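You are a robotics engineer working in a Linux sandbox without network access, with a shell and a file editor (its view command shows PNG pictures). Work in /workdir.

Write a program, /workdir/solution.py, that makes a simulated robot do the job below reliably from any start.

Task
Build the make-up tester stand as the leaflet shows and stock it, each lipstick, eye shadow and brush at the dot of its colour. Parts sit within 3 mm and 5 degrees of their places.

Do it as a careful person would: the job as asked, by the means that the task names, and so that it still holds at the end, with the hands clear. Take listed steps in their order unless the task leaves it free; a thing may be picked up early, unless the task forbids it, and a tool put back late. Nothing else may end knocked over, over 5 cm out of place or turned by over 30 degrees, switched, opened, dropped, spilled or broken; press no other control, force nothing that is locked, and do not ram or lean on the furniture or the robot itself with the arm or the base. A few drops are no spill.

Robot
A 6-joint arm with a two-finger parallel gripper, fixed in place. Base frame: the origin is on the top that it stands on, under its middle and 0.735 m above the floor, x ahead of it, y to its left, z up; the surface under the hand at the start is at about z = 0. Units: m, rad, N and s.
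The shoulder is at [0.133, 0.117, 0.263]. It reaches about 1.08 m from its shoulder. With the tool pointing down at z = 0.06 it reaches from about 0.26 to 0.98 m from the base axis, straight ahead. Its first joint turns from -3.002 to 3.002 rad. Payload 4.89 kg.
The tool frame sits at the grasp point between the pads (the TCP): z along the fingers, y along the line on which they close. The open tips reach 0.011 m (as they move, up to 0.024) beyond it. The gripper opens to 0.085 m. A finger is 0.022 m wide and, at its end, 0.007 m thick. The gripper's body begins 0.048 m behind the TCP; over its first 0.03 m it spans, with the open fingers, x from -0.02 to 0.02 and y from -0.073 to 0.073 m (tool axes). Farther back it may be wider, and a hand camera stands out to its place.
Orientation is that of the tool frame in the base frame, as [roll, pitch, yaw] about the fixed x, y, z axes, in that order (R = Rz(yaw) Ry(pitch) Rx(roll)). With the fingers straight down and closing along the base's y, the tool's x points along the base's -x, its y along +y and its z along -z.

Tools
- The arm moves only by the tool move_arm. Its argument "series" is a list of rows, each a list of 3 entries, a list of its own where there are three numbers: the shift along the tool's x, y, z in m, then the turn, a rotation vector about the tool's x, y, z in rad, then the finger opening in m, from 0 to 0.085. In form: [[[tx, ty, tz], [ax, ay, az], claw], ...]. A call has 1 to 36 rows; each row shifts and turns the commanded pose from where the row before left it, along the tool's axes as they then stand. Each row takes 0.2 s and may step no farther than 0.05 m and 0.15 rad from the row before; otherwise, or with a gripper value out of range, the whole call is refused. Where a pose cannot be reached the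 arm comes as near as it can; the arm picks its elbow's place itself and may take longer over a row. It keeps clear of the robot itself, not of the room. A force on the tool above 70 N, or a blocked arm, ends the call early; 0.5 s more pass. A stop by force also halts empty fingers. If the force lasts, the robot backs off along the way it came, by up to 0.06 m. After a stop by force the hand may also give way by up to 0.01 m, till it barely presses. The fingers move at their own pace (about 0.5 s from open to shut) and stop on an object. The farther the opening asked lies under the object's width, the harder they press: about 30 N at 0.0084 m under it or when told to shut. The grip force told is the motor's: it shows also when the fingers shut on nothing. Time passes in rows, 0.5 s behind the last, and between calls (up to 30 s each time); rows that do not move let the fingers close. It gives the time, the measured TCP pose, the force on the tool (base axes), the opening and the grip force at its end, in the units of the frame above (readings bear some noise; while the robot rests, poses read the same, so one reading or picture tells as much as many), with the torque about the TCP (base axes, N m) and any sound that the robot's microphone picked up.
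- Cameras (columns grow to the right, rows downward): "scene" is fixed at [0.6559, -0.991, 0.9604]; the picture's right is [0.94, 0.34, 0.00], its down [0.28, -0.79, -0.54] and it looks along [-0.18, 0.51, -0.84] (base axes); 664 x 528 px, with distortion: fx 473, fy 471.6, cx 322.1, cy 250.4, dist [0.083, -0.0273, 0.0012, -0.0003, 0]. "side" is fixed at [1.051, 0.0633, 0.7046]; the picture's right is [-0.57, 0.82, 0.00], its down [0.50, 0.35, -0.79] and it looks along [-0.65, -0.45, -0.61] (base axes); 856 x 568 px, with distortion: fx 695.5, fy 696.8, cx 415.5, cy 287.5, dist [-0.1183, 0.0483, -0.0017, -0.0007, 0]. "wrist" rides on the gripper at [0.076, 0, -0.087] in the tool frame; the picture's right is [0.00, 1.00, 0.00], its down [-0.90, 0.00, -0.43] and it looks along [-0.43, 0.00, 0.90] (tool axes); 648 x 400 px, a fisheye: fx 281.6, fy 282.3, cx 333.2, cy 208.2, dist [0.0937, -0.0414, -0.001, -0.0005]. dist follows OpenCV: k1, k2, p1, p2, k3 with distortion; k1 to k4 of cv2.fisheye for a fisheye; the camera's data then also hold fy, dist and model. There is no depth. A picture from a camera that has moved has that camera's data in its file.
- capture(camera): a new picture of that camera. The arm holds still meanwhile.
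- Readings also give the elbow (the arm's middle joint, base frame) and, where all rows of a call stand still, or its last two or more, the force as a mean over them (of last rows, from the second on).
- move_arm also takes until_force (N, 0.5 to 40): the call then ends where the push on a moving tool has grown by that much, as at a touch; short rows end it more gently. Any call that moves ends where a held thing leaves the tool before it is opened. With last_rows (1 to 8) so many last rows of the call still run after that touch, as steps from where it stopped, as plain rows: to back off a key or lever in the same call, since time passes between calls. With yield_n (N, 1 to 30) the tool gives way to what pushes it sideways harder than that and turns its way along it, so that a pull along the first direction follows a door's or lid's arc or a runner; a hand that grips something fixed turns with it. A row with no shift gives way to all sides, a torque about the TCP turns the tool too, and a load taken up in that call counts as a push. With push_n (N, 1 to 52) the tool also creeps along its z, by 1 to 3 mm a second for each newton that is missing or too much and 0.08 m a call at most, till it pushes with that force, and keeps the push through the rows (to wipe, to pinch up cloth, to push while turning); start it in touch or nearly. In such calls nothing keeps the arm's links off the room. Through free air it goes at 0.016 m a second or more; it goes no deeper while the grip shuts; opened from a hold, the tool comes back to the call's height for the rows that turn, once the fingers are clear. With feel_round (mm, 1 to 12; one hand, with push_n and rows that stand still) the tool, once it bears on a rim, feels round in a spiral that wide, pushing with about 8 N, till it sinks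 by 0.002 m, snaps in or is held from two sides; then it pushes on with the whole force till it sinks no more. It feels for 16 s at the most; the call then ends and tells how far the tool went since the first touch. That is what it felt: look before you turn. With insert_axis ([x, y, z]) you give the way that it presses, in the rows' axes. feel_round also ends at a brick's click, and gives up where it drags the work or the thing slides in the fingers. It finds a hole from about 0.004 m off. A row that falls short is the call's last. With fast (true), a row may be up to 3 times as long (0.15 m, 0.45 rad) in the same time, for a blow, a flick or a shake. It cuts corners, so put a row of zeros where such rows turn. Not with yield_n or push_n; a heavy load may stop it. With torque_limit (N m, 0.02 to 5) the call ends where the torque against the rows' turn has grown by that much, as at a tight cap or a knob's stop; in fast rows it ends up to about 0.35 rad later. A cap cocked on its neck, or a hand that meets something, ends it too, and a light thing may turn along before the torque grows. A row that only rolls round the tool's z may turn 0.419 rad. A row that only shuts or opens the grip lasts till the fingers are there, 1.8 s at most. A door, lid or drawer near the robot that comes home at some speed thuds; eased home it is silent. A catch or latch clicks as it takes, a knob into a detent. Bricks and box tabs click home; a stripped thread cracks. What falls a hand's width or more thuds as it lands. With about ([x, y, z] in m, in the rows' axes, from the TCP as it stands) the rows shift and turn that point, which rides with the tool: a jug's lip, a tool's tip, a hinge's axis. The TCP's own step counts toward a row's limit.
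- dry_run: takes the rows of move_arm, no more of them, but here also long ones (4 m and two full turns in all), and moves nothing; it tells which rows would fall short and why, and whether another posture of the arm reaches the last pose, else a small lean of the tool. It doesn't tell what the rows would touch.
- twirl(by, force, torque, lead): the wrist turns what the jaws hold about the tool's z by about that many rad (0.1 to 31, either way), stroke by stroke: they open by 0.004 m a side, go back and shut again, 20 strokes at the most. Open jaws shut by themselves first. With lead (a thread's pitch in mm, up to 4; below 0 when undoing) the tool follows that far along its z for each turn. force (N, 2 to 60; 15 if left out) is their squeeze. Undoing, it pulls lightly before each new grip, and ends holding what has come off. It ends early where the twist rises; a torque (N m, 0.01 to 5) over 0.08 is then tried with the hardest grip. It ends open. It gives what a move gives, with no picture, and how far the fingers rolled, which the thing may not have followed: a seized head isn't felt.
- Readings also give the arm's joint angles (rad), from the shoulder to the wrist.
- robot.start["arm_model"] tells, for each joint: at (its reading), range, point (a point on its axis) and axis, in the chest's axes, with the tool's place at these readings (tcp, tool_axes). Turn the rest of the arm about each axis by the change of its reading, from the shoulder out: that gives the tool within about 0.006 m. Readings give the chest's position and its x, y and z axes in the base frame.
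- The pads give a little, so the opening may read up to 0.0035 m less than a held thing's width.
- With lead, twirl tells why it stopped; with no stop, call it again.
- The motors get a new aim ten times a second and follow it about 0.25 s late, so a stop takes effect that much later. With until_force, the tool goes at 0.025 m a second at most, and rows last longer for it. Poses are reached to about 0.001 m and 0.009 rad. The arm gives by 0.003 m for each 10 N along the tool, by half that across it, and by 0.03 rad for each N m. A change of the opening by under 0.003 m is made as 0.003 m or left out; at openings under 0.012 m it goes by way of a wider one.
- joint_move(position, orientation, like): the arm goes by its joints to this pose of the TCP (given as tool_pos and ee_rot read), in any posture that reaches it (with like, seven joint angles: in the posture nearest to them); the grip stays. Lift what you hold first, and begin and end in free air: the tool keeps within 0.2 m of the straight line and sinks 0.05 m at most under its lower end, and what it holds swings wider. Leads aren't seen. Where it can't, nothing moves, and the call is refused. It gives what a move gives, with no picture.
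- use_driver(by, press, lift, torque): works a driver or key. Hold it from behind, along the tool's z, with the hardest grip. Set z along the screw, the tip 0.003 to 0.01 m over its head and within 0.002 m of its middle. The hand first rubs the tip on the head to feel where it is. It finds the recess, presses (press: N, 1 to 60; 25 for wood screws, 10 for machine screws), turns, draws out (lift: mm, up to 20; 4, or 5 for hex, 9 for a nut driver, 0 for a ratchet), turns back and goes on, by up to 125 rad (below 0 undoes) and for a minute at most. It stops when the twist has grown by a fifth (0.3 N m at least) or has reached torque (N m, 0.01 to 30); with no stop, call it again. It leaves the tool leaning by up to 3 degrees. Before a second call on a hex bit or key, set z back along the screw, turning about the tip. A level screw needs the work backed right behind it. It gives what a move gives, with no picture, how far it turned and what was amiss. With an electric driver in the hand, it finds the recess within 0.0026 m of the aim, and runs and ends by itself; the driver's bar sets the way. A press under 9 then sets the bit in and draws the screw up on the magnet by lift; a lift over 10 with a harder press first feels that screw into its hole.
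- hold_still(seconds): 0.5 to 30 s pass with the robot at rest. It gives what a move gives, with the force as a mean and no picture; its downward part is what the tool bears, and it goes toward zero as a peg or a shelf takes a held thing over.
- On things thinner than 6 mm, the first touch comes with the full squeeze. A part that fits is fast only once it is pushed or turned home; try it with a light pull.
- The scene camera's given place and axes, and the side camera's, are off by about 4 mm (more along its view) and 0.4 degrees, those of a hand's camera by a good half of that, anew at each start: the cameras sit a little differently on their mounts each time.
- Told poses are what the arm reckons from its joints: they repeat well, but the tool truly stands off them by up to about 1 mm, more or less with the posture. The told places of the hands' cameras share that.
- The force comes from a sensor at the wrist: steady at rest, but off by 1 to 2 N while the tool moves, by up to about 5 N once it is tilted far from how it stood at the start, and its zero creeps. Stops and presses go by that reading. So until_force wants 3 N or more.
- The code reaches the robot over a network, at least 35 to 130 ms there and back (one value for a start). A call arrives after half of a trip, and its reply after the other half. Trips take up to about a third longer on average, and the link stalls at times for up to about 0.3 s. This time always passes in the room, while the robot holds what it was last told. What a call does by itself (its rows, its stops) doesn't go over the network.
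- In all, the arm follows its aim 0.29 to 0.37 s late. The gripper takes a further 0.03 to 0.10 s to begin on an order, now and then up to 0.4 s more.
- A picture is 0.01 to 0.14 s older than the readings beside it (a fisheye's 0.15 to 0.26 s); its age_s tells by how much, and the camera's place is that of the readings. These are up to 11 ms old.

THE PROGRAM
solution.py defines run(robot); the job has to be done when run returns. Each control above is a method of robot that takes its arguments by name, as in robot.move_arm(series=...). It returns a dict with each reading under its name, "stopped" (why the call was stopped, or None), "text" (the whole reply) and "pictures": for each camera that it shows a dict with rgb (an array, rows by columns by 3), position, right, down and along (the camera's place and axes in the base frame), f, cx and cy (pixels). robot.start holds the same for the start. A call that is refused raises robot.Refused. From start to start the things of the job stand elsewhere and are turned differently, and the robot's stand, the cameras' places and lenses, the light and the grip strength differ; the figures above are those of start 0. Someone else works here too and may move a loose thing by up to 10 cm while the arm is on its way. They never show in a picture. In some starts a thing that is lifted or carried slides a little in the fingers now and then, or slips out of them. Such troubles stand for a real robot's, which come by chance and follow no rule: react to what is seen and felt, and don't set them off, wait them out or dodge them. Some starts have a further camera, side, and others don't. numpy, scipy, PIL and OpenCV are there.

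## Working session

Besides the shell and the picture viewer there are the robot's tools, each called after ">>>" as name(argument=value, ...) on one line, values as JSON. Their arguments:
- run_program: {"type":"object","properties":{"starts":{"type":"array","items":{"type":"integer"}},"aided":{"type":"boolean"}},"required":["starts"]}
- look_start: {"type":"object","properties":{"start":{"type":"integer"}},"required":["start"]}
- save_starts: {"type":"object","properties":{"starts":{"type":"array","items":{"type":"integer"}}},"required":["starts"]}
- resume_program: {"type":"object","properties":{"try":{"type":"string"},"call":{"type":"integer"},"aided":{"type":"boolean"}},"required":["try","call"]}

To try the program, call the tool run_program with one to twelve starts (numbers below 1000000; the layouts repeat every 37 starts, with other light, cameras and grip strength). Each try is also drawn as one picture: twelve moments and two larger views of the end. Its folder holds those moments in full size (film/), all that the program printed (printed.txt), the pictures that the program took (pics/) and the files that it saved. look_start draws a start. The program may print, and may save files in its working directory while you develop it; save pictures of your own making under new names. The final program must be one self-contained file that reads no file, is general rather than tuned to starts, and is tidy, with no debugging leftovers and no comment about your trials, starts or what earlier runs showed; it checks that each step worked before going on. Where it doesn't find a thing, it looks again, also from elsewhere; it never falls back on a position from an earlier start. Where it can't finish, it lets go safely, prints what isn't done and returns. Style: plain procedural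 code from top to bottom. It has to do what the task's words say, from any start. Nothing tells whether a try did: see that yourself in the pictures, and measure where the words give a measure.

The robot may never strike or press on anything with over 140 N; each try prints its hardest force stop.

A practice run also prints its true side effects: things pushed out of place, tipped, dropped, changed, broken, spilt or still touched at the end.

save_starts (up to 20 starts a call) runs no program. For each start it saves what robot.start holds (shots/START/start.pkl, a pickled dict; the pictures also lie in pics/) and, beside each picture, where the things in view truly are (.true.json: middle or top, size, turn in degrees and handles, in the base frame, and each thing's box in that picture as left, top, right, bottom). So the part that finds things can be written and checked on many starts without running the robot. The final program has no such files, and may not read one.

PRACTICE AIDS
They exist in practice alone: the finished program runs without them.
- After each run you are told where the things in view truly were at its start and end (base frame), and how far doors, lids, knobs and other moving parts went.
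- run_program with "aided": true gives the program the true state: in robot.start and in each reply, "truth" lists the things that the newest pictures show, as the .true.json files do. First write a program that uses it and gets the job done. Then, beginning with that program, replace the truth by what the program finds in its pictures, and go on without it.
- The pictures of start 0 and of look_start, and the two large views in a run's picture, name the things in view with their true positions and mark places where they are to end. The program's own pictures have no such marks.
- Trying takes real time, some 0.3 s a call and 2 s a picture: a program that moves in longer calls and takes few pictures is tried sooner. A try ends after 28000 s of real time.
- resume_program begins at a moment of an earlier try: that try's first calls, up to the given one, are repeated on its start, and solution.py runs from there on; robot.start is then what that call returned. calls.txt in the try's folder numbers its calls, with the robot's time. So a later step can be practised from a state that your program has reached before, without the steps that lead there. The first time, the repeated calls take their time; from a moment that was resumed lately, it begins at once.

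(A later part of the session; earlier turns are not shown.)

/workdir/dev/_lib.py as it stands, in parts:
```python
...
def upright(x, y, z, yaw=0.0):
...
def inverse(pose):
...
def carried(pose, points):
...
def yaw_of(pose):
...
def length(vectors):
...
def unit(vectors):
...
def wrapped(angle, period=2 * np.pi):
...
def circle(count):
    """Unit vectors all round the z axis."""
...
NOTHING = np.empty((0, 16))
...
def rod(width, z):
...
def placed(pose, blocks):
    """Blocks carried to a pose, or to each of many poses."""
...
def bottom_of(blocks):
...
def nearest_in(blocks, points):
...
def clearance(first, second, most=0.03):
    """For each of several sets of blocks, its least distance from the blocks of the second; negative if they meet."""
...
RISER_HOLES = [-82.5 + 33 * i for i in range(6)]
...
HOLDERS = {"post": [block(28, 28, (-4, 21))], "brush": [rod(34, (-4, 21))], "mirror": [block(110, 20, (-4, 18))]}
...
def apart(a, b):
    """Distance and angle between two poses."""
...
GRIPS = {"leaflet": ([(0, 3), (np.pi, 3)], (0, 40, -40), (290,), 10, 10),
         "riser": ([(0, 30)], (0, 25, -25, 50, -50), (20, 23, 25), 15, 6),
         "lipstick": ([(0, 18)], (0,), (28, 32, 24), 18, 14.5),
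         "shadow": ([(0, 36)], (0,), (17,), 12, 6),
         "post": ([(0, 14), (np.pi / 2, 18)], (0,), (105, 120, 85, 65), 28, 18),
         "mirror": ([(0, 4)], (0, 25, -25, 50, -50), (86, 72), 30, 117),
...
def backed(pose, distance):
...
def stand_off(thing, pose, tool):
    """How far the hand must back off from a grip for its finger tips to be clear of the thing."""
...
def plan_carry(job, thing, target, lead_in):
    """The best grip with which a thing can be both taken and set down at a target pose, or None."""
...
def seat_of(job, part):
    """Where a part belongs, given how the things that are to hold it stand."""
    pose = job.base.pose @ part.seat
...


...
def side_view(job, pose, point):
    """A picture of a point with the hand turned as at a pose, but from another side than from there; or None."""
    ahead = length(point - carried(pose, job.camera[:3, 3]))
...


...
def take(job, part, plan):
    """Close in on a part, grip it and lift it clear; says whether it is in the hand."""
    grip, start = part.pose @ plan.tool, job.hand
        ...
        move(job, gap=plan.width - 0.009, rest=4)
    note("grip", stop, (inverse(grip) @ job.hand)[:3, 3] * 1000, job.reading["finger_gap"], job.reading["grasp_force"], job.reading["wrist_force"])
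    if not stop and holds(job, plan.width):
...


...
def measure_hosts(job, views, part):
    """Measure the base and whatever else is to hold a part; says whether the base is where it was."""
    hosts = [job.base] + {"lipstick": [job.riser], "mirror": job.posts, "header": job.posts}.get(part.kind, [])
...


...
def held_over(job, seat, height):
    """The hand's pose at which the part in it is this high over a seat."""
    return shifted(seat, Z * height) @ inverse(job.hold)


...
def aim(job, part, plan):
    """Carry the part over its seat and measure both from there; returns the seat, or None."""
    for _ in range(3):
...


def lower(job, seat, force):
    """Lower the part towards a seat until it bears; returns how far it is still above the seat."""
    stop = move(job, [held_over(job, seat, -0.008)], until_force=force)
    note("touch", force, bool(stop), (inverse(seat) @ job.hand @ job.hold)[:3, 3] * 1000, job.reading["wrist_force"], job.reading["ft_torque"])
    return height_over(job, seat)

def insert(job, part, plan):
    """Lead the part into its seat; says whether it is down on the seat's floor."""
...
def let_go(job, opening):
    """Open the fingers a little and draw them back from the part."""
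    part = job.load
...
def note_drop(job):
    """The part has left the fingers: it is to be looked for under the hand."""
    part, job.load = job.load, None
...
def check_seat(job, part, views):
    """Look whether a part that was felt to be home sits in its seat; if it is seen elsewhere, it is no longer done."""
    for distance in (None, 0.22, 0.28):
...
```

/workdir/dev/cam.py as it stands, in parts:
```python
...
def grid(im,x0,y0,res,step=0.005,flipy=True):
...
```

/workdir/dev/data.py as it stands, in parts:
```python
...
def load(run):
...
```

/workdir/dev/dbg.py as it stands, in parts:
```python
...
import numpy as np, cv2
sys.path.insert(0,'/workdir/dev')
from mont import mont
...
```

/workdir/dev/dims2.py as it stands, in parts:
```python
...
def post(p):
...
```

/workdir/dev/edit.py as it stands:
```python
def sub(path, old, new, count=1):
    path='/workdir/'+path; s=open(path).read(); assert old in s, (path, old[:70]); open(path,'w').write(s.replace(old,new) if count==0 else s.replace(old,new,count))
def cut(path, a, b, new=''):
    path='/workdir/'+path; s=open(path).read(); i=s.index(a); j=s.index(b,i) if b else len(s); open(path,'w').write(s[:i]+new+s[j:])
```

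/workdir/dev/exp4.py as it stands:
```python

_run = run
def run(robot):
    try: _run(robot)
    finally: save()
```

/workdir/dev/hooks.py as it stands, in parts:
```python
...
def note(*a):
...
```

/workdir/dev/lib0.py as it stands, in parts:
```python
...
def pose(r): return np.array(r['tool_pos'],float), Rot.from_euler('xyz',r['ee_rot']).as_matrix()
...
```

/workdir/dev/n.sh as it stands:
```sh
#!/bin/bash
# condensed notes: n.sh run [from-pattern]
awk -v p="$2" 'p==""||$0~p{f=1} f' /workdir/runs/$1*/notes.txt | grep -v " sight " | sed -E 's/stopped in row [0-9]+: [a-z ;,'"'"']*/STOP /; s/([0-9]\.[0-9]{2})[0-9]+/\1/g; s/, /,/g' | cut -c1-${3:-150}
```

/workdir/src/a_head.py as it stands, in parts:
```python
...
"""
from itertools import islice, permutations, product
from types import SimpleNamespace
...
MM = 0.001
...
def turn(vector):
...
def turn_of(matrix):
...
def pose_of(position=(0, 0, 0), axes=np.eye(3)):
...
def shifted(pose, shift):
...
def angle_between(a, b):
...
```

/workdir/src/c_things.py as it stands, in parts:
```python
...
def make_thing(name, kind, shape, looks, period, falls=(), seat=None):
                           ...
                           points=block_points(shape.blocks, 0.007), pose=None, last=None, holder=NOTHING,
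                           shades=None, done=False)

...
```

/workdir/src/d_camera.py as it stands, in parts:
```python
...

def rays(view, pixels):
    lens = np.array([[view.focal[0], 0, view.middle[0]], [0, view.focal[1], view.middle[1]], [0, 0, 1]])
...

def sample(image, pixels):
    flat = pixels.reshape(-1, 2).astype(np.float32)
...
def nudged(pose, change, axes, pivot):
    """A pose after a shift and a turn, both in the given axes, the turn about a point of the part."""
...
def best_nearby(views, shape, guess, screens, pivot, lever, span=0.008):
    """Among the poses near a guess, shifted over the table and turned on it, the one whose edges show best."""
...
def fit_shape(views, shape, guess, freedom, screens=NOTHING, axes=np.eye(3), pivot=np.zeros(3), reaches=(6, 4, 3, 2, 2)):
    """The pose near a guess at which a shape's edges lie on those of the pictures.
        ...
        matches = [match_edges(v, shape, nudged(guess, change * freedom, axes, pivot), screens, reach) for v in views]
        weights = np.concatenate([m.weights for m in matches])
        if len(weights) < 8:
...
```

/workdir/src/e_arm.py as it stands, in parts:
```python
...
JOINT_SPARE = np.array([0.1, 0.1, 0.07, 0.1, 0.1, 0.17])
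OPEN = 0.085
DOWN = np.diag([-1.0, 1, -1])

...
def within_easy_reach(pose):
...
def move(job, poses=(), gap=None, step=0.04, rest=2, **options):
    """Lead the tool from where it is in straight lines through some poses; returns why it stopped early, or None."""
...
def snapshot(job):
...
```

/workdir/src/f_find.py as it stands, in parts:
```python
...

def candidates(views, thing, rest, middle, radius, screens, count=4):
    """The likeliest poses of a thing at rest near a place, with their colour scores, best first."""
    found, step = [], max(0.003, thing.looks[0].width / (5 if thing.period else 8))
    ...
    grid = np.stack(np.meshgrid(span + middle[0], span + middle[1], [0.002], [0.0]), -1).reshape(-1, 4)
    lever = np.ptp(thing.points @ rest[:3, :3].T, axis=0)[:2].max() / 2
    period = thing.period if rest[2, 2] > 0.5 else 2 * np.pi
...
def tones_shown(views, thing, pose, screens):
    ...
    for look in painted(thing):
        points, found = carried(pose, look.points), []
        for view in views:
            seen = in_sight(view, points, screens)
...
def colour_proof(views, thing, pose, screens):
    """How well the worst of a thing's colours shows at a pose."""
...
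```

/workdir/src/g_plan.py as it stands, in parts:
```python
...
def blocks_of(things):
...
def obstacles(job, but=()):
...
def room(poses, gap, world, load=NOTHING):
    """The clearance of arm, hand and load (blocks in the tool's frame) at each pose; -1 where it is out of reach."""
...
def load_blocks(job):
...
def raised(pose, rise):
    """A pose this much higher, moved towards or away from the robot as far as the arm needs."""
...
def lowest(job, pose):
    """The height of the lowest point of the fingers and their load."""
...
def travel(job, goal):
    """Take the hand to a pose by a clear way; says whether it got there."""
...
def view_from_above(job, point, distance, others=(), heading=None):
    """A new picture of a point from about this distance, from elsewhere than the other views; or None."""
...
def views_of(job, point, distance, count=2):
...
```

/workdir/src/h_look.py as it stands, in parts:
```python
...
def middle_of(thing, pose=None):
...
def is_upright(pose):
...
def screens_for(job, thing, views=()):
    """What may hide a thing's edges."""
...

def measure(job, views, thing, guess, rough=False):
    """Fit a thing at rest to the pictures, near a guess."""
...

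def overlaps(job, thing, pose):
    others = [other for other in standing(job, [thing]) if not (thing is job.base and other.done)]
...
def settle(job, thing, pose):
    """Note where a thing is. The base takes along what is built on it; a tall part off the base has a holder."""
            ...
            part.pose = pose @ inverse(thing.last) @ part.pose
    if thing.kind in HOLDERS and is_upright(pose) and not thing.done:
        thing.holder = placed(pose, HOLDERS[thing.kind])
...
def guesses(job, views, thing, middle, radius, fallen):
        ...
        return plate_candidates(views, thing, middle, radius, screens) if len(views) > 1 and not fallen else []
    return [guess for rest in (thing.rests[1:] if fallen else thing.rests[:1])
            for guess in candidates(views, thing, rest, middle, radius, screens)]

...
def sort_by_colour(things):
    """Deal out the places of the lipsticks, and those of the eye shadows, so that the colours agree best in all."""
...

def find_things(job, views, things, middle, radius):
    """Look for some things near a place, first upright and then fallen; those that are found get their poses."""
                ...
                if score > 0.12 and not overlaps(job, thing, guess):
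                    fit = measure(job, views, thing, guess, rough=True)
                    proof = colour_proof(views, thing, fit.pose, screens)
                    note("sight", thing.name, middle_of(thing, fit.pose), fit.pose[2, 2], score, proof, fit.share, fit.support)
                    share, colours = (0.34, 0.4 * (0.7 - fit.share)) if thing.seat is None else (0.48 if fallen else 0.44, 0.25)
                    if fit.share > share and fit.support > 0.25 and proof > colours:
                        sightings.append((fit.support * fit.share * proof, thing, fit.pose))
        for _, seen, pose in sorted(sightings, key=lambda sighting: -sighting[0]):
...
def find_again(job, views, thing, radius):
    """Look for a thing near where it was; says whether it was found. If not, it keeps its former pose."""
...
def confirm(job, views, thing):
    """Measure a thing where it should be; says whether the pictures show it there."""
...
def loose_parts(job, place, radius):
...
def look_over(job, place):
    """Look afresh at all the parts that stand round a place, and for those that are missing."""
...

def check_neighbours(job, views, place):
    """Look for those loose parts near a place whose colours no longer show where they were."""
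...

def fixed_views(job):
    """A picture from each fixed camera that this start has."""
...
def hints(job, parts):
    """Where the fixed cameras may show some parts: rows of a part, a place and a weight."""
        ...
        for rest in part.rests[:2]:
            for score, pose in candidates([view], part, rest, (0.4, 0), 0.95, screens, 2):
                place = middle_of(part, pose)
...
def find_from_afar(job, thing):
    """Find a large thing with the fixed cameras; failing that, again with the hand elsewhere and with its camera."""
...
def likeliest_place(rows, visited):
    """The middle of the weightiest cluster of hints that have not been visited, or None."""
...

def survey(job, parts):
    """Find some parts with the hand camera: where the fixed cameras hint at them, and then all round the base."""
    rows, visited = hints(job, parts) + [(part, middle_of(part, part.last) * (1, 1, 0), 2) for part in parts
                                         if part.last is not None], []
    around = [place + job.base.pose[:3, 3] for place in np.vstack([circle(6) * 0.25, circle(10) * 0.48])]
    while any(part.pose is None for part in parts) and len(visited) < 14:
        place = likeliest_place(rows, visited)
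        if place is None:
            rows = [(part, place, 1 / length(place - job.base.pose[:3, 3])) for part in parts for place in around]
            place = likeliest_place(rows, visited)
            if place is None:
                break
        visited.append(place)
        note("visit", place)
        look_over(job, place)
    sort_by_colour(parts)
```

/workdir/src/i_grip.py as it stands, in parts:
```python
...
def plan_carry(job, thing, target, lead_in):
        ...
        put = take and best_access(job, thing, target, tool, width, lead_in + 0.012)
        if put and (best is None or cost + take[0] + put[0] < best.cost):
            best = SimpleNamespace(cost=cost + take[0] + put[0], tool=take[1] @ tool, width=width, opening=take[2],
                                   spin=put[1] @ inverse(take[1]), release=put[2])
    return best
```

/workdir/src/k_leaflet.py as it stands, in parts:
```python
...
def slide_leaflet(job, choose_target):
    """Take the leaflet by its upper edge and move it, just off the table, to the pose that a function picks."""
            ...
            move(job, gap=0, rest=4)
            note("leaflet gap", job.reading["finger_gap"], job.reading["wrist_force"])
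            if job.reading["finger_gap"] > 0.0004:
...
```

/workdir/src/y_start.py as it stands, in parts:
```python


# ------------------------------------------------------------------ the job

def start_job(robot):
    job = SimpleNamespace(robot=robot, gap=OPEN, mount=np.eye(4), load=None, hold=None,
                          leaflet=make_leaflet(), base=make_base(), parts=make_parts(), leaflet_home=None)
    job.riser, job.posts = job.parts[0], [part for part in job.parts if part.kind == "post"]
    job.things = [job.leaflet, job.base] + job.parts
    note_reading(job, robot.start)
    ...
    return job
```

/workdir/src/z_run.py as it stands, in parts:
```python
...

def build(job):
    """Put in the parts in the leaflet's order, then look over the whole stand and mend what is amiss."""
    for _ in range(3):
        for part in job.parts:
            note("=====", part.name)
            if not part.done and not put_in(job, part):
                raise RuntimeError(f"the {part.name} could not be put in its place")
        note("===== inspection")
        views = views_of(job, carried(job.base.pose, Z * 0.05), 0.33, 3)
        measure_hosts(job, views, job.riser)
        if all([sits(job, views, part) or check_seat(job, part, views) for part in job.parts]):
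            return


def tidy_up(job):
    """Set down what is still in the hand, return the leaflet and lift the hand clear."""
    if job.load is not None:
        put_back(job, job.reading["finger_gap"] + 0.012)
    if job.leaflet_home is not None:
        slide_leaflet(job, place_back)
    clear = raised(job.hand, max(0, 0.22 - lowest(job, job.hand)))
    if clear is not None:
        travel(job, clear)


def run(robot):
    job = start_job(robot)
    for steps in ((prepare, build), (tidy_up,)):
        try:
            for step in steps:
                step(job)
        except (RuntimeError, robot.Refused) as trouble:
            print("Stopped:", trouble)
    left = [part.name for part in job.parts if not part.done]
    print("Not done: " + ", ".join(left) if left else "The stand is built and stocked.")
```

```bash
cd /workdir; python3 - <<'E'
import glob,re,numpy as np,collections
S=collections.defaultdict(list)
for f in sorted(glob.glob('/workdir/runs/01[23]*/notes.txt')):
    part=None; first=True
    for l in open(f):
        if '=====' in l: part=l.split('=====')[1].strip(); first=True
        if ' felt ' in l: print(f.split('/')[3],part,re.sub(r'(\.\d)\d+',r'\1',l.strip())[:130])
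        m=re.search(r'touch 4 (\w+) (\[.*?\])',l)
        if m and first: S[part.split()[-1]].append(eval(m.group(2))); first=False
for k,v in S.items():
    v=np.array(v); ok=v[:,2]<3.5; print(k,len(v),'ok',ok.sum(),'xy sd',v[ok,:2].std(0).round(2),'z',np.percentile(v[ok,2],[0,10,50,90,100]).round(1),'rim z',np.sort(v[~ok,2]).round(1))
E
grep -n "grip None" runs/01[23]*/notes.txt | awk '{print $(NF-4)}' | sort -n | uniq -c | head -0; dev/n.sh 012_start8 "" 150 | sed -n '/===== brown/,/===== blue/p'
```

```text
012_start8 brown lipstick 345.6 felt stopped in row 3: it sank and bears again, or is held from t [0.1, 0.6, 6.7]
013_start39 right post 643.2 felt None [-1.0, -0.2, 14.9]
013_start42 brown lipstick 346.2 felt stopped in row 3: it sank and bears again, or is held from t [1.8, -1.2, 0.1]
013_start43 right post 662.3 felt None [2.2, 0.2, 20.3]
013_start43 right post 687.9 felt None [-2.6, 1.0, 18.8]
013_start43 right post 713.6 felt None [-2.6, 1.4, 17.1]
013_start50 orange lipstick 268.7 felt stopped in row 3: it sank and bears again, or is held from t [-2.9, 0.0, 1.7]
riser 13 ok 12 xy sd [0.35 0.31] z [-0.4 -0.3  0.   0.2  0.2] rim z [5.2]
lipstick 74 ok 65 xy sd [0.34 0.38] z [-1.  -0.7 -0.1  0.7  1.9] rim z [12.3 12.5 12.5 12.8 12.9 13.  13.1 13.4 18.8]
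shadow 60 ok 58 xy sd [0.33 0.31] z [-0.9 -0.6 -0.1  2.9  3.3] rim z [3.9 3.9]
post 23 ok 18 xy sd [0.42 0.5 ] z [-1.3 -0.7 -0.3  0.4  1.2] rim z [15.4 15.8 17.1 18.6 21.8]
mirror 10 ok 10 xy sd [0.55 0.51] z [-1.2 -1.1 -0.3  0.9  2.5] rim z []
header 10 ok 10 xy sd [0.57 0.33] z [-0.   0.2  0.8  1.2  1.4] rim z []
brush 22 ok 14 xy sd [0.25 0.25] z [-0.4 -0.3  0.   0.9  1.7] rim z [11.1 11.8 14.7 15.3 15.5 16.7 18.4 19.9]
 307.9 ===== brown lipstick
 313.9 confirm brown lipstick [-0.51,-0.89,0.0] 0.75 0.83 0.83
 318.3 confirm brown lipstick [0.63,0.31,0.00] 0.66 0.89 0.88
 318.3 confirm brown lipstick [0.13,-0.14,1.26] 0.67 0.87 0.87
 318.3 plan brown lipstick 0.88 30.0 [6.66,-3.84,45.33] 0.03 at [229.35,-73.67,4.36] [0.00,0.00]
 326.4 grip None [-0.06,-0.08,-0.15] 0.01 19.9 [-1.1,-1.0,1.3]
 328.4 lifted 0.01 -0.6
 334.2 TRUE-hold [-0.17,0.14,-0.30] {'tilt': 0}
 334.2 hold [0.75,0.39,-0.00] [0.03,-0.04,-0.00] 0.38 0.37
 334.2 hold [0.60,0.12,6.60] [-0.00,-2.30,-0.01] 0.72 0.67
 334.2 host base [-0.00,-0.23,-0.00] [0.00,-0.0,-0.04] 1.0 0.71
 334.2 host riser [0.08,0.02,-0.01] [0.0,0.0,0.04] 1.0 0.32
 337.2 over [0.52,-0.03,19.37]
 338.2 touch 4 True [0.54,-0.22,18.84] [-0.3,1.9,-0.6] [-0.04,-0.07,0.02]
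 339.6 TRUE-hold [0.15,-0.53,-7.07] {'tilt': 2}
 339.6 hold [-0.03,0.18,0.00] [0.00,0.00,-0.00] 0.69 0.66
 339.6 hold [0.10,-0.77,11.21] [0.01,-0.70,0.00] 0.38 0.38
 339.6 host base [0.04,0.04,0.00] [0.0,-0.0,-0.01] 0.99 0.66
 339.6 host riser [-0.02,-0.10,-0.01] [0.0,0.0,0.01] 1.0 0.33
 341.2 over [-0.13,0.57,19.81]
 342.2 touch 4 True [0.80,0.09,18.97] [0.5,2.6,-1.0] [0.05,-0.05,-0.01]
 345.6 felt STOP [0.13,0.63,6.70]
 346.8 touch 12 True [-0.23,-0.15,6.69] [0.0,0.4,1.5] [-0.09,-0.04,0.02]
 354.6 host base [-0.22,-0.09,-0.00] [0.00,-0.00,0.06] 0.99 0.76
 354.6 host riser [-0.24,-1.21,-0.01] [-0.0,0.0,0.01] 0.89 0.25
 354.6 sits? brown lipstick [0.31,0.11,-1.18] 0.41 0.65 0.61 0.50
 354.6 ===== blue eye shadow
```

```bash
cd /workdir; python3 - <<'E'
import glob,re,numpy as np,collections
for f in sorted(glob.glob('/workdir/runs/01[23]*/notes.txt')):
    part=None; prev=''
    for l in open(f):
        if '=====' in l: part=l.split('=====')[1].strip()
        m=re.search(r'touch (\d+) (\w+) (\[.*?\])',l)
        if m:
            z=round(eval(m.group(3))[2],1)
            if m.group(1)=='12': print(f.split('/')[3][4:],part,prev,'->',z,m.group(2),end=' | ')
            prev=z
E
echo; grep -h "lifted" runs/01[23]*/notes.txt | awk '{printf "%.1f\n",$3*1000}' | sort -n | uniq -c | tr '\n' ';'; grep -l "lifted 0.01[14]" runs/01[23]*/notes.txt; dev/n.sh 013_start1 "" 130 | grep -v "sight\|host" | sed -n '/===== pink/,$p' | head -20
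```

```text
start17 teal eye shadow 2.7 -> -0.3 True | start3 green eye shadow 2.3 -> -1.1 True | start3 yellow eye shadow 2.4 -> -0.7 True | start3 mirror 2.5 -> 2.5 True | start3 blush brush 11.8 -> -0.2 True | start8 brown lipstick 19.0 -> 6.7 True | start8 grey eye shadow 2.6 -> -1.0 True | start39 green eye shadow 3.1 -> -0.8 True | start39 right post 16.9 -> -7.9 False | start39 bronzer brush 1.6 -> 1.6 True | start41 blue eye shadow 2.9 -> -0.2 True | start41 green eye shadow 2.6 -> -0.9 True | start41 yellow eye shadow 2.7 -> -0.4 True | start41 blush brush 14.7 -> -0.2 True | start42 blue eye shadow 2.9 -> -0.5 True | start42 teal eye shadow 2.6 -> -0.4 True | start42 grey eye shadow 2.9 -> -0.4 True | start42 left post 15.5 -> 0.1 True | start42 blush brush 15.3 -> 0.2 True | start46 red lipstick 1.8 -> 1.4 True | start46 blue eye shadow 2.9 -> -0.4 True | start46 eye brush 11.1 -> 0.3 True | start46 blush brush 1.7 -> 1.7 True | start50 orange lipstick 13.8 -> 1.7 True | start50 green eye shadow 3.0 -> -0.1 True | start50 grey eye shadow 2.9 -> -0.6 True | start51 purple lipstick 1.9 -> 1.5 True | start51 blue eye shadow 2.7 -> -1.8 True | start51 grey eye shadow 3.3 -> -0.3 True | start51 blush brush 15.5 -> -0.1 True | start52 yellow eye shadow 2.2 -> -0.6 True | start52 right post 15.4 -> -0.3 True | start53 blue eye shadow 3.1 -> 0.1 True | start53 yellow eye shadow 3.1 -> -0.7 True | start53 eye brush 15.4 -> 0.3 True | 
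      3 3.9;      3 4.0;      4 4.1;      7 10.3;      7 10.4;      9 10.5;     12 13.9;      9 14.0;      5 14.1;      9 17.5;     12 17.6;     10 17.7;     12 17.9;     37 18.0;      1 22.6;      5 22.8;      2 22.9;      1 23.1;      1 23.2;      4 29.9;      9 30.0;      1 30.1;      3 35.1;      3 35.2;      1 35.4;      8 35.5;      6 35.6;      8 35.7;      4 35.9;     27 36.0;runs/013_start39/notes.txt
runs/013_start42/notes.txt
runs/013_start43/notes.txt
runs/013_start50/notes.txt
runs/013_start52/notes.txt
runs/013_start53/notes.txt
 158.7 ===== pink lipstick
 166.0 confirm pink lipstick [0.50,-1.32,0.00] 0.62 0.75 0.75
 171.7 confirm pink lipstick [-0.61,0.98,-0.0] 0.47 0.59 0.59
 171.7 confirm pink lipstick [1.17,-1.19,0.42] 0.52 0.68 0.68
 171.7 plan pink lipstick 3.42 60.0 [-21.99,0.0,44.69] 0.03 at [149.16,-137.62,9.17] [0.99,0.03]
 178.5 grip None [-0.17,0.28,-0.08] 0.01 25.5 [1.7,0.2,-1.0]
 180.4 lifted 0.01 -1.3
 185.4 touch 4 True [0.90,0.74,0.43] [1.0,0.4,-1.4] [-0.03,0.21,0.05]
 194.4 confirm pink lipstick [-1.16,0.36,0.00] 0.48 0.69 0.69
 200.0 confirm pink lipstick [-0.16,-0.99,0.00] 0.30 0.64 0.64
 200.0 confirm pink lipstick [1.13,0.30,0.94] 0.40 0.73 0.73
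 200.0 plan pink lipstick 3.39 60.0 [-21.99,0.0,44.69] 0.03 at [149.37,-137.19,9.21] [0.99,0.02]
 206.8 grip None [0.16,-0.22,-0.15] 0.01 24.8 [0.9,0.8,-1.0]
 208.8 lifted 0.01 -0.8
 213.7 touch 4 True [0.39,0.73,0.05] [1.7,0.0,-1.4] [0.01,0.27,0.03]
 222.8 confirm pink lipstick [-0.64,0.14,0.0] 0.71 0.71 0.71
 228.4 confirm pink lipstick [-0.35,-0.03,0.00] 0.35 0.66 0.66
 228.4 confirm pink lipstick [0.26,0.12,-0.07] 0.63 0.67 0.67
 228.4 plan pink lipstick 3.28 60.0 [-21.99,0.0,40.69] 0.03 at [148.69,-136.23,8.75] [0.99,0.01]
 235.2 grip None [0.40,0.53,0.17] 0.01 25.8 [1.6,0.8,-1.2]
```

```bash
cd /workdir; python3 - <<'E'
import sys; sys.path.insert(0,'dev')
from edit import *
# things
sub('src/c_things.py','''                           shades=None, done=False)''','''                           shades=None, failed_grips=[], lost=False, done=False, seen=False)''')
# camera guards
sub('src/d_camera.py','weights = np.concatenate([m.weights for m in matches])','weights = np.concatenate([[]] + [m.weights for m in matches])')
cut('src/d_camera.py','def rays(','def sample(')
sub('src/f_find.py','''        points, found = carried(pose, look.points), []
''','''        points, found = carried(pose, look.points), [np.empty((0, 3))]
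''')
sub('src/f_find.py','''def candidates(views, thing, rest, middle, radius, screens, count=4):
    """The likeliest poses of a thing at rest near a place, with their colour scores, best first."""''','''def candidates(views, thing, rest, middle, radius, screens, decks=NOTHING, count=4):
    """The likeliest poses of a thing at rest near a place, on the table or on a deck, with their colour scores."""''')
sub('src/f_find.py','''    lever = np.ptp(thing.points @ rest''','''    for deck in decks:
        grid[length(nearest_in(deck, grid[:, :3]) - grid[:, :3]) < 1e-6, 2] = deck[2] + deck[14]
    lever = np.ptp(thing.points @ rest''')
sub('src/h_look.py','0.95, screens, 2)','0.95, screens, count=2)')
# looking
cut('src/h_look.py','def measure(','def overlaps','''def along_row(job, pose):
    """A post's pose turned along the row of holders that it shares with the brushes; None if it is not in that row."""
    ways = np.array([(part.pose - pose)[:3, 3] * (1, 1, 0) for part in loose_parts(job, pose[:3, 3], 0.23)
                     if part.kind == "brush" and is_upright(part.pose)])
    if len(ways) < 2 or not is_upright(pose):
        return None
    way = unit(ways[length(ways).argmax()])
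    if length(np.cross(ways, way)).max() > 0.004:
        return None
    return upright(*pose[:3, 3], yaw_of(pose) + wrapped(np.arctan2(way[1], way[0]) - yaw_of(pose), np.pi))


def measure(job, views, thing, guess):
    """Fit a thing at rest to the pictures, near a rough guess."""
    screens, pivot = screens_for(job, thing, views), thing.points.mean(0)
    lever = np.ptp(carried(guess, thing.points), axis=0)[:2].max() / 2 * (thing.period > 0 or not is_upright(guess))
    if thing.kind == "post" and along_row(job, guess) is not None:
        guess, lever = along_row(job, guess), 0
    yaws = np.arange(-5, 5) * np.pi / 10 if 0 < lever < 0.02 else [0]
    starts = [nudged(guess, np.r_[np.zeros(5), yaw], np.eye(3), pivot) for yaw in yaws]
    guess = max((best_nearby(views, thing.shape, start, screens, pivot, lever) for start in starts),
                key=lambda option: option[0])[1]
    lean = 0.015 if thing.kind in ("post", "mirror", "brush", "leaflet") or not is_upright(guess) else 0.003
    rise, lean = (0.005, 0.012) if thing.seat is None else (0.003, lean) if len(views) > 1 else (2e-5, 2e-4)
    freedom = [0.008, 0.008, rise, lean, lean, 0.08 if lever else 1e-4]
    return fit_shape(views, thing.shape, guess, freedom, screens, pivot=pivot, reaches=(4, 3, 2, 2))


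''')
sub('src/h_look.py',', rough=True','',0)
sub('src/h_look.py','''    if thing.kind in HOLDERS and is_upright(pose) and not thing.done:''','''    if thing.kind in HOLDERS and is_upright(pose) and not (thing.done or thing.lost):''')
sub('src/h_look.py','''    return [guess for rest in (thing.rests[1:] if fallen else thing.rests[:1])
            for guess in candidates(views, thing, rest, middle, radius, screens)]''','''    decks = blocks_of([job.base]) if thing.lost else NOTHING
    return [guess for rest in (thing.rests[1:] if fallen else thing.rests[:1])
            for guess in candidates(views, thing, rest, middle, radius, screens, decks)]''')
sub('src/h_look.py','''                    share, colours = (0.34, 0.4 * (0.7 - fit.share)) if thing.seat is None else (0.48 if fallen else 0.44, 0.25)
                    if fit.share > share and fit.support > 0.25 and proof > colours:
''','''                    if is_convincing(thing, fit, proof):
''')
sub('src/h_look.py','def find_things(','''def is_convincing(thing, fit, proof):
    """Whether edges and colours show a thing well enough. That a part lies fallen takes more, unless it was lost."""
    if thing.seat is None:
        return fit.support > 0.25 and fit.share > 0.34 and proof > 0.4 * (0.7 - fit.share)
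    share = 0.44 if is_upright(fit.pose) else 0.5 if thing.lost else 0.62
    return fit.support > 0.25 and fit.share > share and proof > 0.25


def find_things(''')
cut('src/h_look.py','def check_neighbours','def fixed_views','''def check_neighbours(job, views, part):
    """Look for those loose parts near a part that no longer show where they were."""
    for other in [other for other in loose_parts(job, middle_of(part), 0.2) if other is not part]:
        if colour_proof(views, other, other.pose, screens_for(job, other, views)) < 0.15:
            if measure(job, views, other, other.pose).share < 0.45:
                note("neighbour", other.name, find_again(job, views, other, 0.13))


''')
cut('src/h_look.py','def survey(',None,'''def survey(job, parts):
    """Find some parts with the hand camera: where the fixed cameras hint at them, and then all round the base."""
    for patience in (4, 14):
        missing, visited, middle = [part for part in parts if part.pose is None], [], job.base.pose[:3, 3]
        rows = hints(job, missing) if missing else []
        rows += [(part, middle_of(part, part.last) * (1, 1, 0), 2) for part in missing if part.last is not None]
        rows += [(part, middle + way, 0.01 / length(way)) for part in missing
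                 for way in np.vstack([circle(6) * 0.25, circle(10) * 0.48])]
        while len(visited) < patience and likeliest_place(rows, visited) is not None:
            visited.append(likeliest_place(rows, visited))
            note("visit", visited[-1])
            look_over(job, visited[-1])
        for part in parts:
            part.lost |= part.pose is None
    sort_by_colour(parts)
''')
# grips
sub('src/i_grip.py','''        if put and (best is None or cost + take[0] + put[0] < best.cost):
            best = SimpleNamespace(cost=cost + take[0] + put[0], tool=take[1] @ tool, width=width, opening=take[2],
                                   spin=put[1] @ inverse(take[1]), release=put[2])''','''        if put:
            cost += take[0] + put[0] + sum(apart(tool, failed)[1] < 0.1 for failed in thing.failed_grips)
            if best is None or cost < best.cost:
                best = SimpleNamespace(cost=cost, grip=tool, tool=take[1] @ tool, width=width, opening=take[2],
                                       target=target, spin=put[1] @ inverse(take[1]), release=put[2])''')
E
cat dev/hdr.py | head -20; ls runs/013_start41/film runs/013_start41 | head -30
```

```text
from data import *
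rows,POS=pickle.load(open('/tmp/t8.pkl','rb'))
out=[]
for s in S8:
    job,D,V=load(f'008_start{s}'); row=[]
    for name,(w,h,t) in (('header',(200,34,11.3)),):
      pose=POS[s][name]
      # turn so that +y points to the posts
      if (inverse(pose)@POS[s]['eye brush'])[1,3]<0: pose=pose@upright(0,0,0,np.pi)
      for side in(1,-1):
        best=max(range(len(D['log'])),key=lambda i:(lambda e:side*e[1]/length(e)**2*(length(e[:2])<0.35))(carried(inverse(pose),(D['log'][i]['hand']@job.camera)[:3,3])))
        g=np.stack(np.meshgrid(np.linspace(side*w/2,-side*w/2,500),[side*t],np.linspace(h,0,85),indexing='xy'),-1)[0].swapaxes(0,1)*MM
        row.append(sample(V[best].image,project(V[best],carried(pose,g)))[...,::-1])
    out.append(np.hstack(row))
cv2.imwrite('/workdir/v/a.png',np.vstack(out))
runs/013_start41:
calls.txt
film
film.png
log.pkl
notes.txt
pics
printed.txt
solution.py

runs/013_start41/film:
00_0s.png
01_16s.png
02_69s.png
03_101s.png
04_149s.png
05_187s.png
06_275s.png
07_342s.png
08_477s.png
09_590s.png
10_770s.png
11_829s.png
```

```bash
cd /workdir; cat > src/j_work.py <<'E'


# ------------------------------------------------------------------ taking a part

def seat_of(job, part):
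    """Where a part belongs, given how the things that are to hold it stand."""
    pose = job.base.pose @ part.seat
    if part.kind == "lipstick":
        holes = carried(job.riser.pose, np.outer(RISER_HOLES, X * MM))
        pose[:2, 3] = holes[length(holes - pose[:3, 3]).argmin(), :2]
    if part.kind in ("mirror", "header"):
        left, right = (carried(post.pose, Z * 0.13) for post in job.posts)
        pose = upright(*(left + right)[:2] / 2, pose[2, 3], np.arctan2(right[1] - left[1], right[0] - left[0]))
    return pose


def depth_of(part):
    return GRIPS[part.kind][4] * MM


def holds(job, plan):
    """Whether something is between the fingers; a part that has slid may be narrower there."""
    return job.reading["finger_gap"] > max(plan.width - SQUEEZE + 0.0015, 0.0008)


def side_view(job, pose, point):
    """A picture of a point with the hand turned as at a pose, but from another side than from there; or None."""
    ahead = length(point - carried(pose, job.camera[:3, 3]))
    places = [pose @ pose_of((x * (ahead + back), y * (ahead + back), -back)) for back in (0.03, 0.06, 0.09, 0.13)
              for x, y in ((-0.3, 0.4), (-0.3, -0.4), (0, 0.5), (0, -0.5), (-0.5, 0))]
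    free = room(places, job.gap, obstacles(job), load_blocks(job))
    for place in [place for place, gap in zip(places, free) if gap > 0.012 and within_easy_reach(place)][:4]:
        if travel(job, place):
            return snapshot(job)
    return view_from_above(job, point, 0.26)


def plan_detour(job, part):
    """A plan to lay a part on a place that another has left, turned so that it can go from there to its seat."""
    pose, world, tried = part.pose, obstacles(job, [part])[1:], 0
    level = shifted(pose, -middle_of(part) * (1, 1, 0) - Z * bottom_of(blocks_of([part])))
    targets = np.array([upright(*place[:2], 0.004, yaw) @ level for place in job.vacated
                        for yaw in np.arange(0, 6.28, np.pi / 3)]).reshape(-1, 4, 4)
    free = clearance(placed(targets, part.shape.blocks), world, 0.06)
    for target in targets[np.argsort(-free, kind="stable")][:min(12, (free > 0.02).sum())]:
        part.pose = target
        onward = plan_carry(job, part, seat_of(job, part), depth_of(part))
        part.pose = pose
        plan = onward and plan_carry(job, part, target, 0)
        tried += onward is not None
        if plan or tried == 3:
            return plan
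    return None


def come_near(job, part, plan):
    """Bring the open hand to just before a part and measure the part from there; says whether it is still as planned."""
    planned, away = middle_of(part), stand_off(part, np.eye(4), plan.tool)
    job.gap = max(plan.opening, 0.05)
    views = [side_view(job, backed(part.pose @ plan.tool, away), planned)]
    if views[0] is None or not confirm(job, views, part):
        part.pose = None
        return False
    check_neighbours(job, views, part)
    if length(middle_of(part) - planned) > 0.004:
        return False
    job.gap = plan.opening
    if not travel(job, backed(part.pose @ plan.tool, away)):
        note("no way")
        part.failed_grips.append(plan.grip)
        return False
    views.append(snapshot(job))
    if not confirm(job, views[1:], part) or not confirm(job, views, part):
        part.pose = None
        return False
    check_neighbours(job, views[1:], part)
    note("plan", part.name, plan.cost, np.degrees(angle_between(plan.tool[:3, 2], -Z)), plan.tool[:3, 3] * 1000, plan.opening, "at", part.pose[:3, 3] * 1000, part.pose[:2, 2])
    return length(middle_of(part) - planned) < 0.005


def take(job, part, plan):
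    """Close in on a part, grip it and lift it clear; says whether it is in the hand."""
    grip, start = part.pose @ plan.tool, job.hand
    move(job, [backed(grip, stand_off(part, np.eye(4), plan.tool))])
    unloaded = job.reading["wrist_force"][2]
    stop = move(job, [backed(grip, 0.004)], until_force=5) or move(job, [grip], until_force=5)
    if not stop:
        move(job, gap=plan.width - SQUEEZE, rest=4)
    note("grip", stop, (inverse(grip) @ job.hand)[:3, 3] * 1000, job.reading["finger_gap"], job.reading["grasp_force"], job.reading["wrist_force"])
    if not stop and holds(job, plan) and -0.0045 < job.reading["finger_gap"] - plan.width < 0.0025:
        hold, grip = inverse(job.hand) @ part.pose, job.hand
        job.load, job.hold = part, shifted(hold, -Y * carried(hold, plan.tool[:3, 3])[1])
        way_out = part.pose[:3, 2] if is_upright(part.pose) else Z
        move(job, [shifted(grip, way_out * GRIPS[part.kind][3] * MM)], step=0.008, rest=3)
        note("lifted", job.reading["finger_gap"], job.reading["wrist_force"][2] - unloaded)
        if holds(job, plan) and unloaded - job.reading["wrist_force"][2] < 3.2:
            job.vacated += [middle_of(part)] * (part.kind not in HOLDERS)
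            return True
        if holds(job, plan):
            move(job, [grip], until_force=10)
        else:
            start, part.lost = shifted(job.hand, Z * 0.01), True
        job.load = None
    part.failed_grips.append(plan.grip)
    move(job, gap=plan.opening, rest=3)
    move(job, [start], step=0.015)
    return False


# ------------------------------------------------------------------ setting a part in its place

SEARCH = np.vstack([np.zeros((2, 3)), circle(4) * 0.0015, circle(6) * 0.003])


def measure_hold(job, view, hold):
    """Measure how the part sits in the fingers, near the expected hold; it may have turned between the pads."""
    part, across = job.load, job.hand[:3, 1]
    job.hold = hold
    if part.kind != "mirror":
        axes = np.array([unit(np.cross(across, Z)), across, Z]).T
        kept, turned = (fit_shape([view], part.shape, job.hand @ hold, [0.001, 0.001, 1e-4, 0.004, swing, 0.004],
                                  axes=axes, pivot=inverse(hold)[:3, 3], reaches=reaches)
                        for swing, reaches in ((0.004, (6, 4, 3, 2, 2)), (0.08, (24, 16, 10, 6, 4, 3, 2, 2))))
        for f in (kept, turned):
            note("hold", (f.pose - job.hand @ hold)[:3, 3] @ axes * 1000, np.degrees(turn_of(f.pose[:3, :3] @ (job.hand @ hold)[:3, :3].T) @ axes), f.share, f.support)
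        job.hold = inverse(job.hand) @ (turned if turned.share > max(kept.share + 0.2, 0.55) else kept).pose


def measure_hosts(job, views, part):
    """Measure the base and whatever else is to hold a part; says whether the base is where it was."""
    hosts = [job.base] + {"lipstick": [job.riser], "mirror": job.posts, "header": job.posts}.get(part.kind, [])
    for host in hosts:
        screens = screens_for(job, host, views)
        lean, shift = (0.02, 0.0005) if host.kind == "post" else (1e-4, 0.003)
        fit = fit_shape(views, host.shape, host.pose, [shift, shift, 1e-4, lean, lean, 0.015], screens,
                        reaches=(8, 5, 3, 2, 2))
        note("host", host.name, (fit.pose - host.pose)[:3, 3] * 1000, np.degrees(turn_of(fit.pose[:3, :3] @ host.pose[:3, :3].T)), fit.share, fit.support)
        if fit.share > 0.35:
            settle(job, host, fit.pose)
        elif host is job.base and (fit.share > 0 or part.kind != "lipstick"):
            return False
    return True


def find_base(job):
    for distance in (0.36, 0.45):
        if find_again(job, views_of(job, job.base.pose[:3, 3], distance), job.base, 0.15):
            return
    job.base.pose = None
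    find_from_afar(job, job.base)


def held_over(job, seat, height):
    """The hand's pose at which the part in it is this high over a seat."""
    return shifted(seat, Z * height) @ inverse(job.hold)


def height_over(job, seat):
    return (job.hand @ job.hold)[2, 3] - seat[2, 3]


def carry_over(job, seat, height):
    """Carry the part to over a place, if there is room high enough for it to have slid down in the fingers."""
    goals = (held_over(job, seat, height + spare) for spare in (0.032, 0.022, 0.012))
    return any(job.reading["stopped"] is None and within_easy_reach(goal) and travel(job, goal) for goal in goals)


def aim(job, part, plan, hold):
    """Carry the part over its seat and measure both from there; returns the seat, or None."""
    for _ in range(3):
        seat, views = seat_of(job, part) @ plan.spin, []
        for side in (-1, 1) if part.kind in ("mirror", "header") else ():
            if travel(job, held_over(job, seat, depth_of(part) + 0.014) @ pose_of((-0.09, side * 0.045, -0.05))):
                views.append(snapshot(job))
        if not holds(job, plan) or not carry_over(job, seat, depth_of(part)):
            return None
        view = snapshot(job)
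        measure_hold(job, view, hold)
        if measure_hosts(job, views or [view], part):
            return seat_of(job, part) @ plan.spin
        find_base(job)
    return None


def lower(job, seat, force):
    """Lower the part towards a seat until it bears; returns how far it is still above the seat."""
    stop = move(job, [held_over(job, seat, -0.008)], until_force=force)
    note("touch", force, bool(stop), (inverse(seat) @ job.hand @ job.hold)[:3, 3] * 1000, job.reading["wrist_force"], job.reading["ft_torque"])
    return height_over(job, seat)


def lead_in(job, seat, depth):
    """Lower the part into a seat, with a firmer push once it is past the rim; returns how far it is still above it."""
    if not move(job, [held_over(job, seat, depth + 0.008)], until_force=4):
        move(job, [held_over(job, seat, depth + 0.004)], until_force=4)
    left = height_over(job, seat) if job.reading["stopped"] else lower(job, seat, 4)
    if 0.0015 < left < depth - 0.0012:
        left = lower(job, shifted(job.hand @ job.hold, -Z * left), 12)
    return left


def feel_slide(job, seat, depth):
    """Set the part on the rim beside its seat and lift it again; returns how far it has slid down in the fingers."""
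    sides = [shifted(seat, job.hand[:3, 1] * (way, way, 0)) for way in (0.0055, -0.0055)]
    free = room([held_over(job, side, depth) for side in sides], job.reading["finger_gap"], obstacles(job))
    move(job, [held_over(job, sides[free.argmax()], height_over(job, seat))])
    slide = lower(job, sides[free.argmax()], 4) - depth + 0.0007
    move(job, [shifted(job.hand, Z * 0.01)], step=0.008)
    note("slide", slide * 1000)
    return slide if abs(slide) > 0.002 else 0


def insert(job, part, plan):
    """Lead the part into its seat, trying round about if it meets the rim; says whether it is down on the floor."""
    depth, hold = depth_of(part), job.hold
    seat = aim(job, part, plan, hold)
    for offset in SEARCH:
        if seat is None or not holds(job, plan):
            return False
        left = lead_in(job, shifted(seat, offset), depth)
        if -0.004 < left < min(depth - 0.0025, 0.004) and holds(job, plan):
            return True
        move(job, [shifted(job.hand, Z * max(0.006, min(left, 0.035) + depth + 0.005 - min(left, 0) - left))], step=0.008)
        slide = feel_slide(job, seat, depth) if holds(job, plan) else 0
        hold = shifted(hold, -slide * job.hand[2, :3])
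        view = snapshot(job)
        measure_hold(job, view, hold)
        seat = seat_of(job, part) @ plan.spin if measure_hosts(job, [view], part) else aim(job, part, plan, hold)
    return False


def let_go(job, opening):
    """Open the fingers a little and draw them back from the part."""
    part = job.load
    settle(job, part, job.hand @ job.hold)
    away = stand_off(part, part.pose, job.hand)
    move(job, gap=opening, rest=4)
    job.load = None
    move(job, [backed(job.hand, away)], step=0.012)


def set_down(job, place, opening):
    """Set the part in the hand down at a place, or else where it is."""
    depth = GRIPS[job.load.kind][3] * MM - 0.01
    if not carry_over(job, place, depth):
        place = shifted(job.hand @ job.hold, -Z * lowest(job, job.hand))
    lead_in(job, place, depth)
    let_go(job, opening)


def note_drop(job):
    """The part has left the fingers: it is to be looked for under the hand."""
    part, job.load = job.load, None
    part.last, part.pose, part.lost = job.hand @ job.hold, None, True
    note("DROP", part.name, part.last[:3, 3])
    move(job, [shifted(job.hand, Z * 0.02)])


# ------------------------------------------------------------------ checking a step

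def fit_in_seat(job, views, part, pose):
    """Fit a part that is near a pose in its seat. A brush's glossy handle mirrors the base, so it is left out."""
    screens = np.vstack([screens_for(job, part)] + [placed(pose, [rod(12, (0, 76))])] * (part.kind == "brush"))
    fit = fit_shape(views, part.shape, pose, [0.001, 0.001, 0.002, 0.01, 0.01, 0.01 if part.period else 1e-4], screens,
                    reaches=(4, 3, 2, 2))
    fit.proof = colour_proof(views, part, fit.pose, screens)
    fit.score = (fit.share + 0.25 * fit.proof) * (fit.support > 0.08)
    return fit


def sits(job, views, part):
    """Whether the pictures show a part down in its seat; if so, that is noted."""
    seat = seat_of(job, part)
    fit = fit_in_seat(job, views, part, seat)
    off, tilt = middle_of(part, fit.pose) - middle_of(part, seat), apart(seat, fit.pose)[1]
    note("sits?", part.name, off * 1000, np.degrees(tilt), fit.proof, fit.share, fit.support)
    part.seen = fit.score > 0.5 and np.abs(off).max() < 0.0025 and tilt < 0.06
    if part.seen:
        settle(job, part, seat)
    return part.seen


def leans(job, views, part):
    """Whether the pictures show a brush leaning on the rim of its hole; if so, its pose is noted."""
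    poses = [seat_of(job, part) @ pose_of(axes=turn(way * 0.07)) for way in circle(10)]
    fit = max((fit_in_seat(job, views, part, pose) for pose in poses), key=lambda fit: fit.score)
    note("leans?", part.name, fit.pose[:3, 2], fit.score)
    if fit.score > 0.55:
        settle(job, part, fit.pose)
    return fit.score > 0.55


def check_seat(job, part, views):
    """Look whether a part that was felt to be home sits in its seat; if it is seen elsewhere, it is no longer done."""
    for distance in (None, 0.22, 0.28):
        views = views_of(job, middle_of(part), distance) if distance else views
        if not measure_hosts(job, views, part):
            find_base(job)
        if sits(job, views, part):
            return True
    seat, part.done, part.lost = seat_of(job, part), False, True
    if not (part.kind == "brush" and leans(job, views, part) or confirm(job, views, part)):
        part.pose = None
        look_over(job, seat[:3, 3])
    if part.pose is None or length(middle_of(part) - middle_of(part, seat)) < 0.0025 and is_upright(part.pose):
        note("unseen", part.name, part.pose is None)
        part.done = True
        settle(job, part, seat)
    return part.done


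def put_in(job, part):
    """Find a part, take it, set it in its seat and look at it there; it is tried again if any of this fails."""
    for _ in range(8):
        survey(job, [part])
        if part.done or part.pose is None:
            return
        plan = direct = plan_carry(job, part, seat_of(job, part), depth_of(part))
        if direct is None and (part.kind not in HOLDERS or not is_upright(part.pose)):
            plan = plan_detour(job, part)
            note("detour", plan is not None)
        if plan is None:
            note("no plan")
            part.pose = None
        elif come_near(job, part, plan) and take(job, part, plan):
            if direct and insert(job, part, plan):
                part.done = True
                let_go(job, plan.release)
                views = [snapshot(job), side_view(job, job.hand, middle_of(part))]
                check_seat(job, part, [view for view in views if view is not None])
            elif not holds(job, plan):
                note_drop(job)
            elif direct:
                part.failed_grips.append(plan.grip)
                set_down(job, part.last, plan.opening)
            else:
                set_down(job, plan.target @ plan.spin, plan.release)
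E
python3 - <<'E'
import sys; sys.path.insert(0,'/workdir/dev')
from edit import *
sub('src/e_arm.py','OPEN = 0.085\n','OPEN, SQUEEZE = 0.085, 0.009\n')
sub('src/y_start.py','leaflet_home=None)','leaflet_home=None,\n                          vacated=[])')
cut('src/z_run.py','def build(job):',None,'''def build(job):
    """Do the leaflet's steps in their order, then look over the whole stand and mend what is amiss."""
    for _ in range(3):
        for _, step in groupby(job.parts, lambda part: part.kind):
            parts = list(step)
            for _ in range(2):
                for part in best_order(job, [part for part in parts if not part.done]):
                    note("=====", part.name)
                    put_in(job, part)
            if not all(part.done for part in parts):
                raise RuntimeError("a step of the leaflet could not be finished")
        note("===== inspection")
        views = views_of(job, carried(job.base.pose, Z * 0.05), 0.33, 3)
        measure_hosts(job, views, job.riser)
        uppermost = [part for part in job.parts if part.kind not in ("riser", "post", "mirror")]
        if all([sits(job, views, part) or check_seat(job, part, views) for part in uppermost]):
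            return


def tidy_up(job):
    """Set down what is still in the hand, return the leaflet and lift the hand clear."""
    if job.load is not None:
        set_down(job, job.load.last, job.reading["finger_gap"] + 0.012)
    if job.leaflet_home is not None:
        slide_leaflet(job, place_back)
    clear = raised(job.hand, max(0, 0.22 - lowest(job, job.hand)))
    if clear is not None:
        travel(job, clear)


def run(robot):
    job = start_job(robot)
    for steps in ((prepare, build), (tidy_up,)):
        try:
            for step in steps:
                step(job)
        except (RuntimeError, robot.Refused) as trouble:
            print("Stopped:", trouble)
    left = [part.name for part in job.parts if not part.done]
    unseen = [part.name for part in job.parts if part.done and not part.seen]
    print("Not done: " + ", ".join(left) if left else "The stand is built and stocked.")
    if unseen:
        print("Felt to be home, but not seen there: " + ", ".join(unseen))
''')
sub('src/a_head.py','import islice,','import groupby, islice,')
E
dev/build.sh dev/exp4.py
```

```text
(no output)
```

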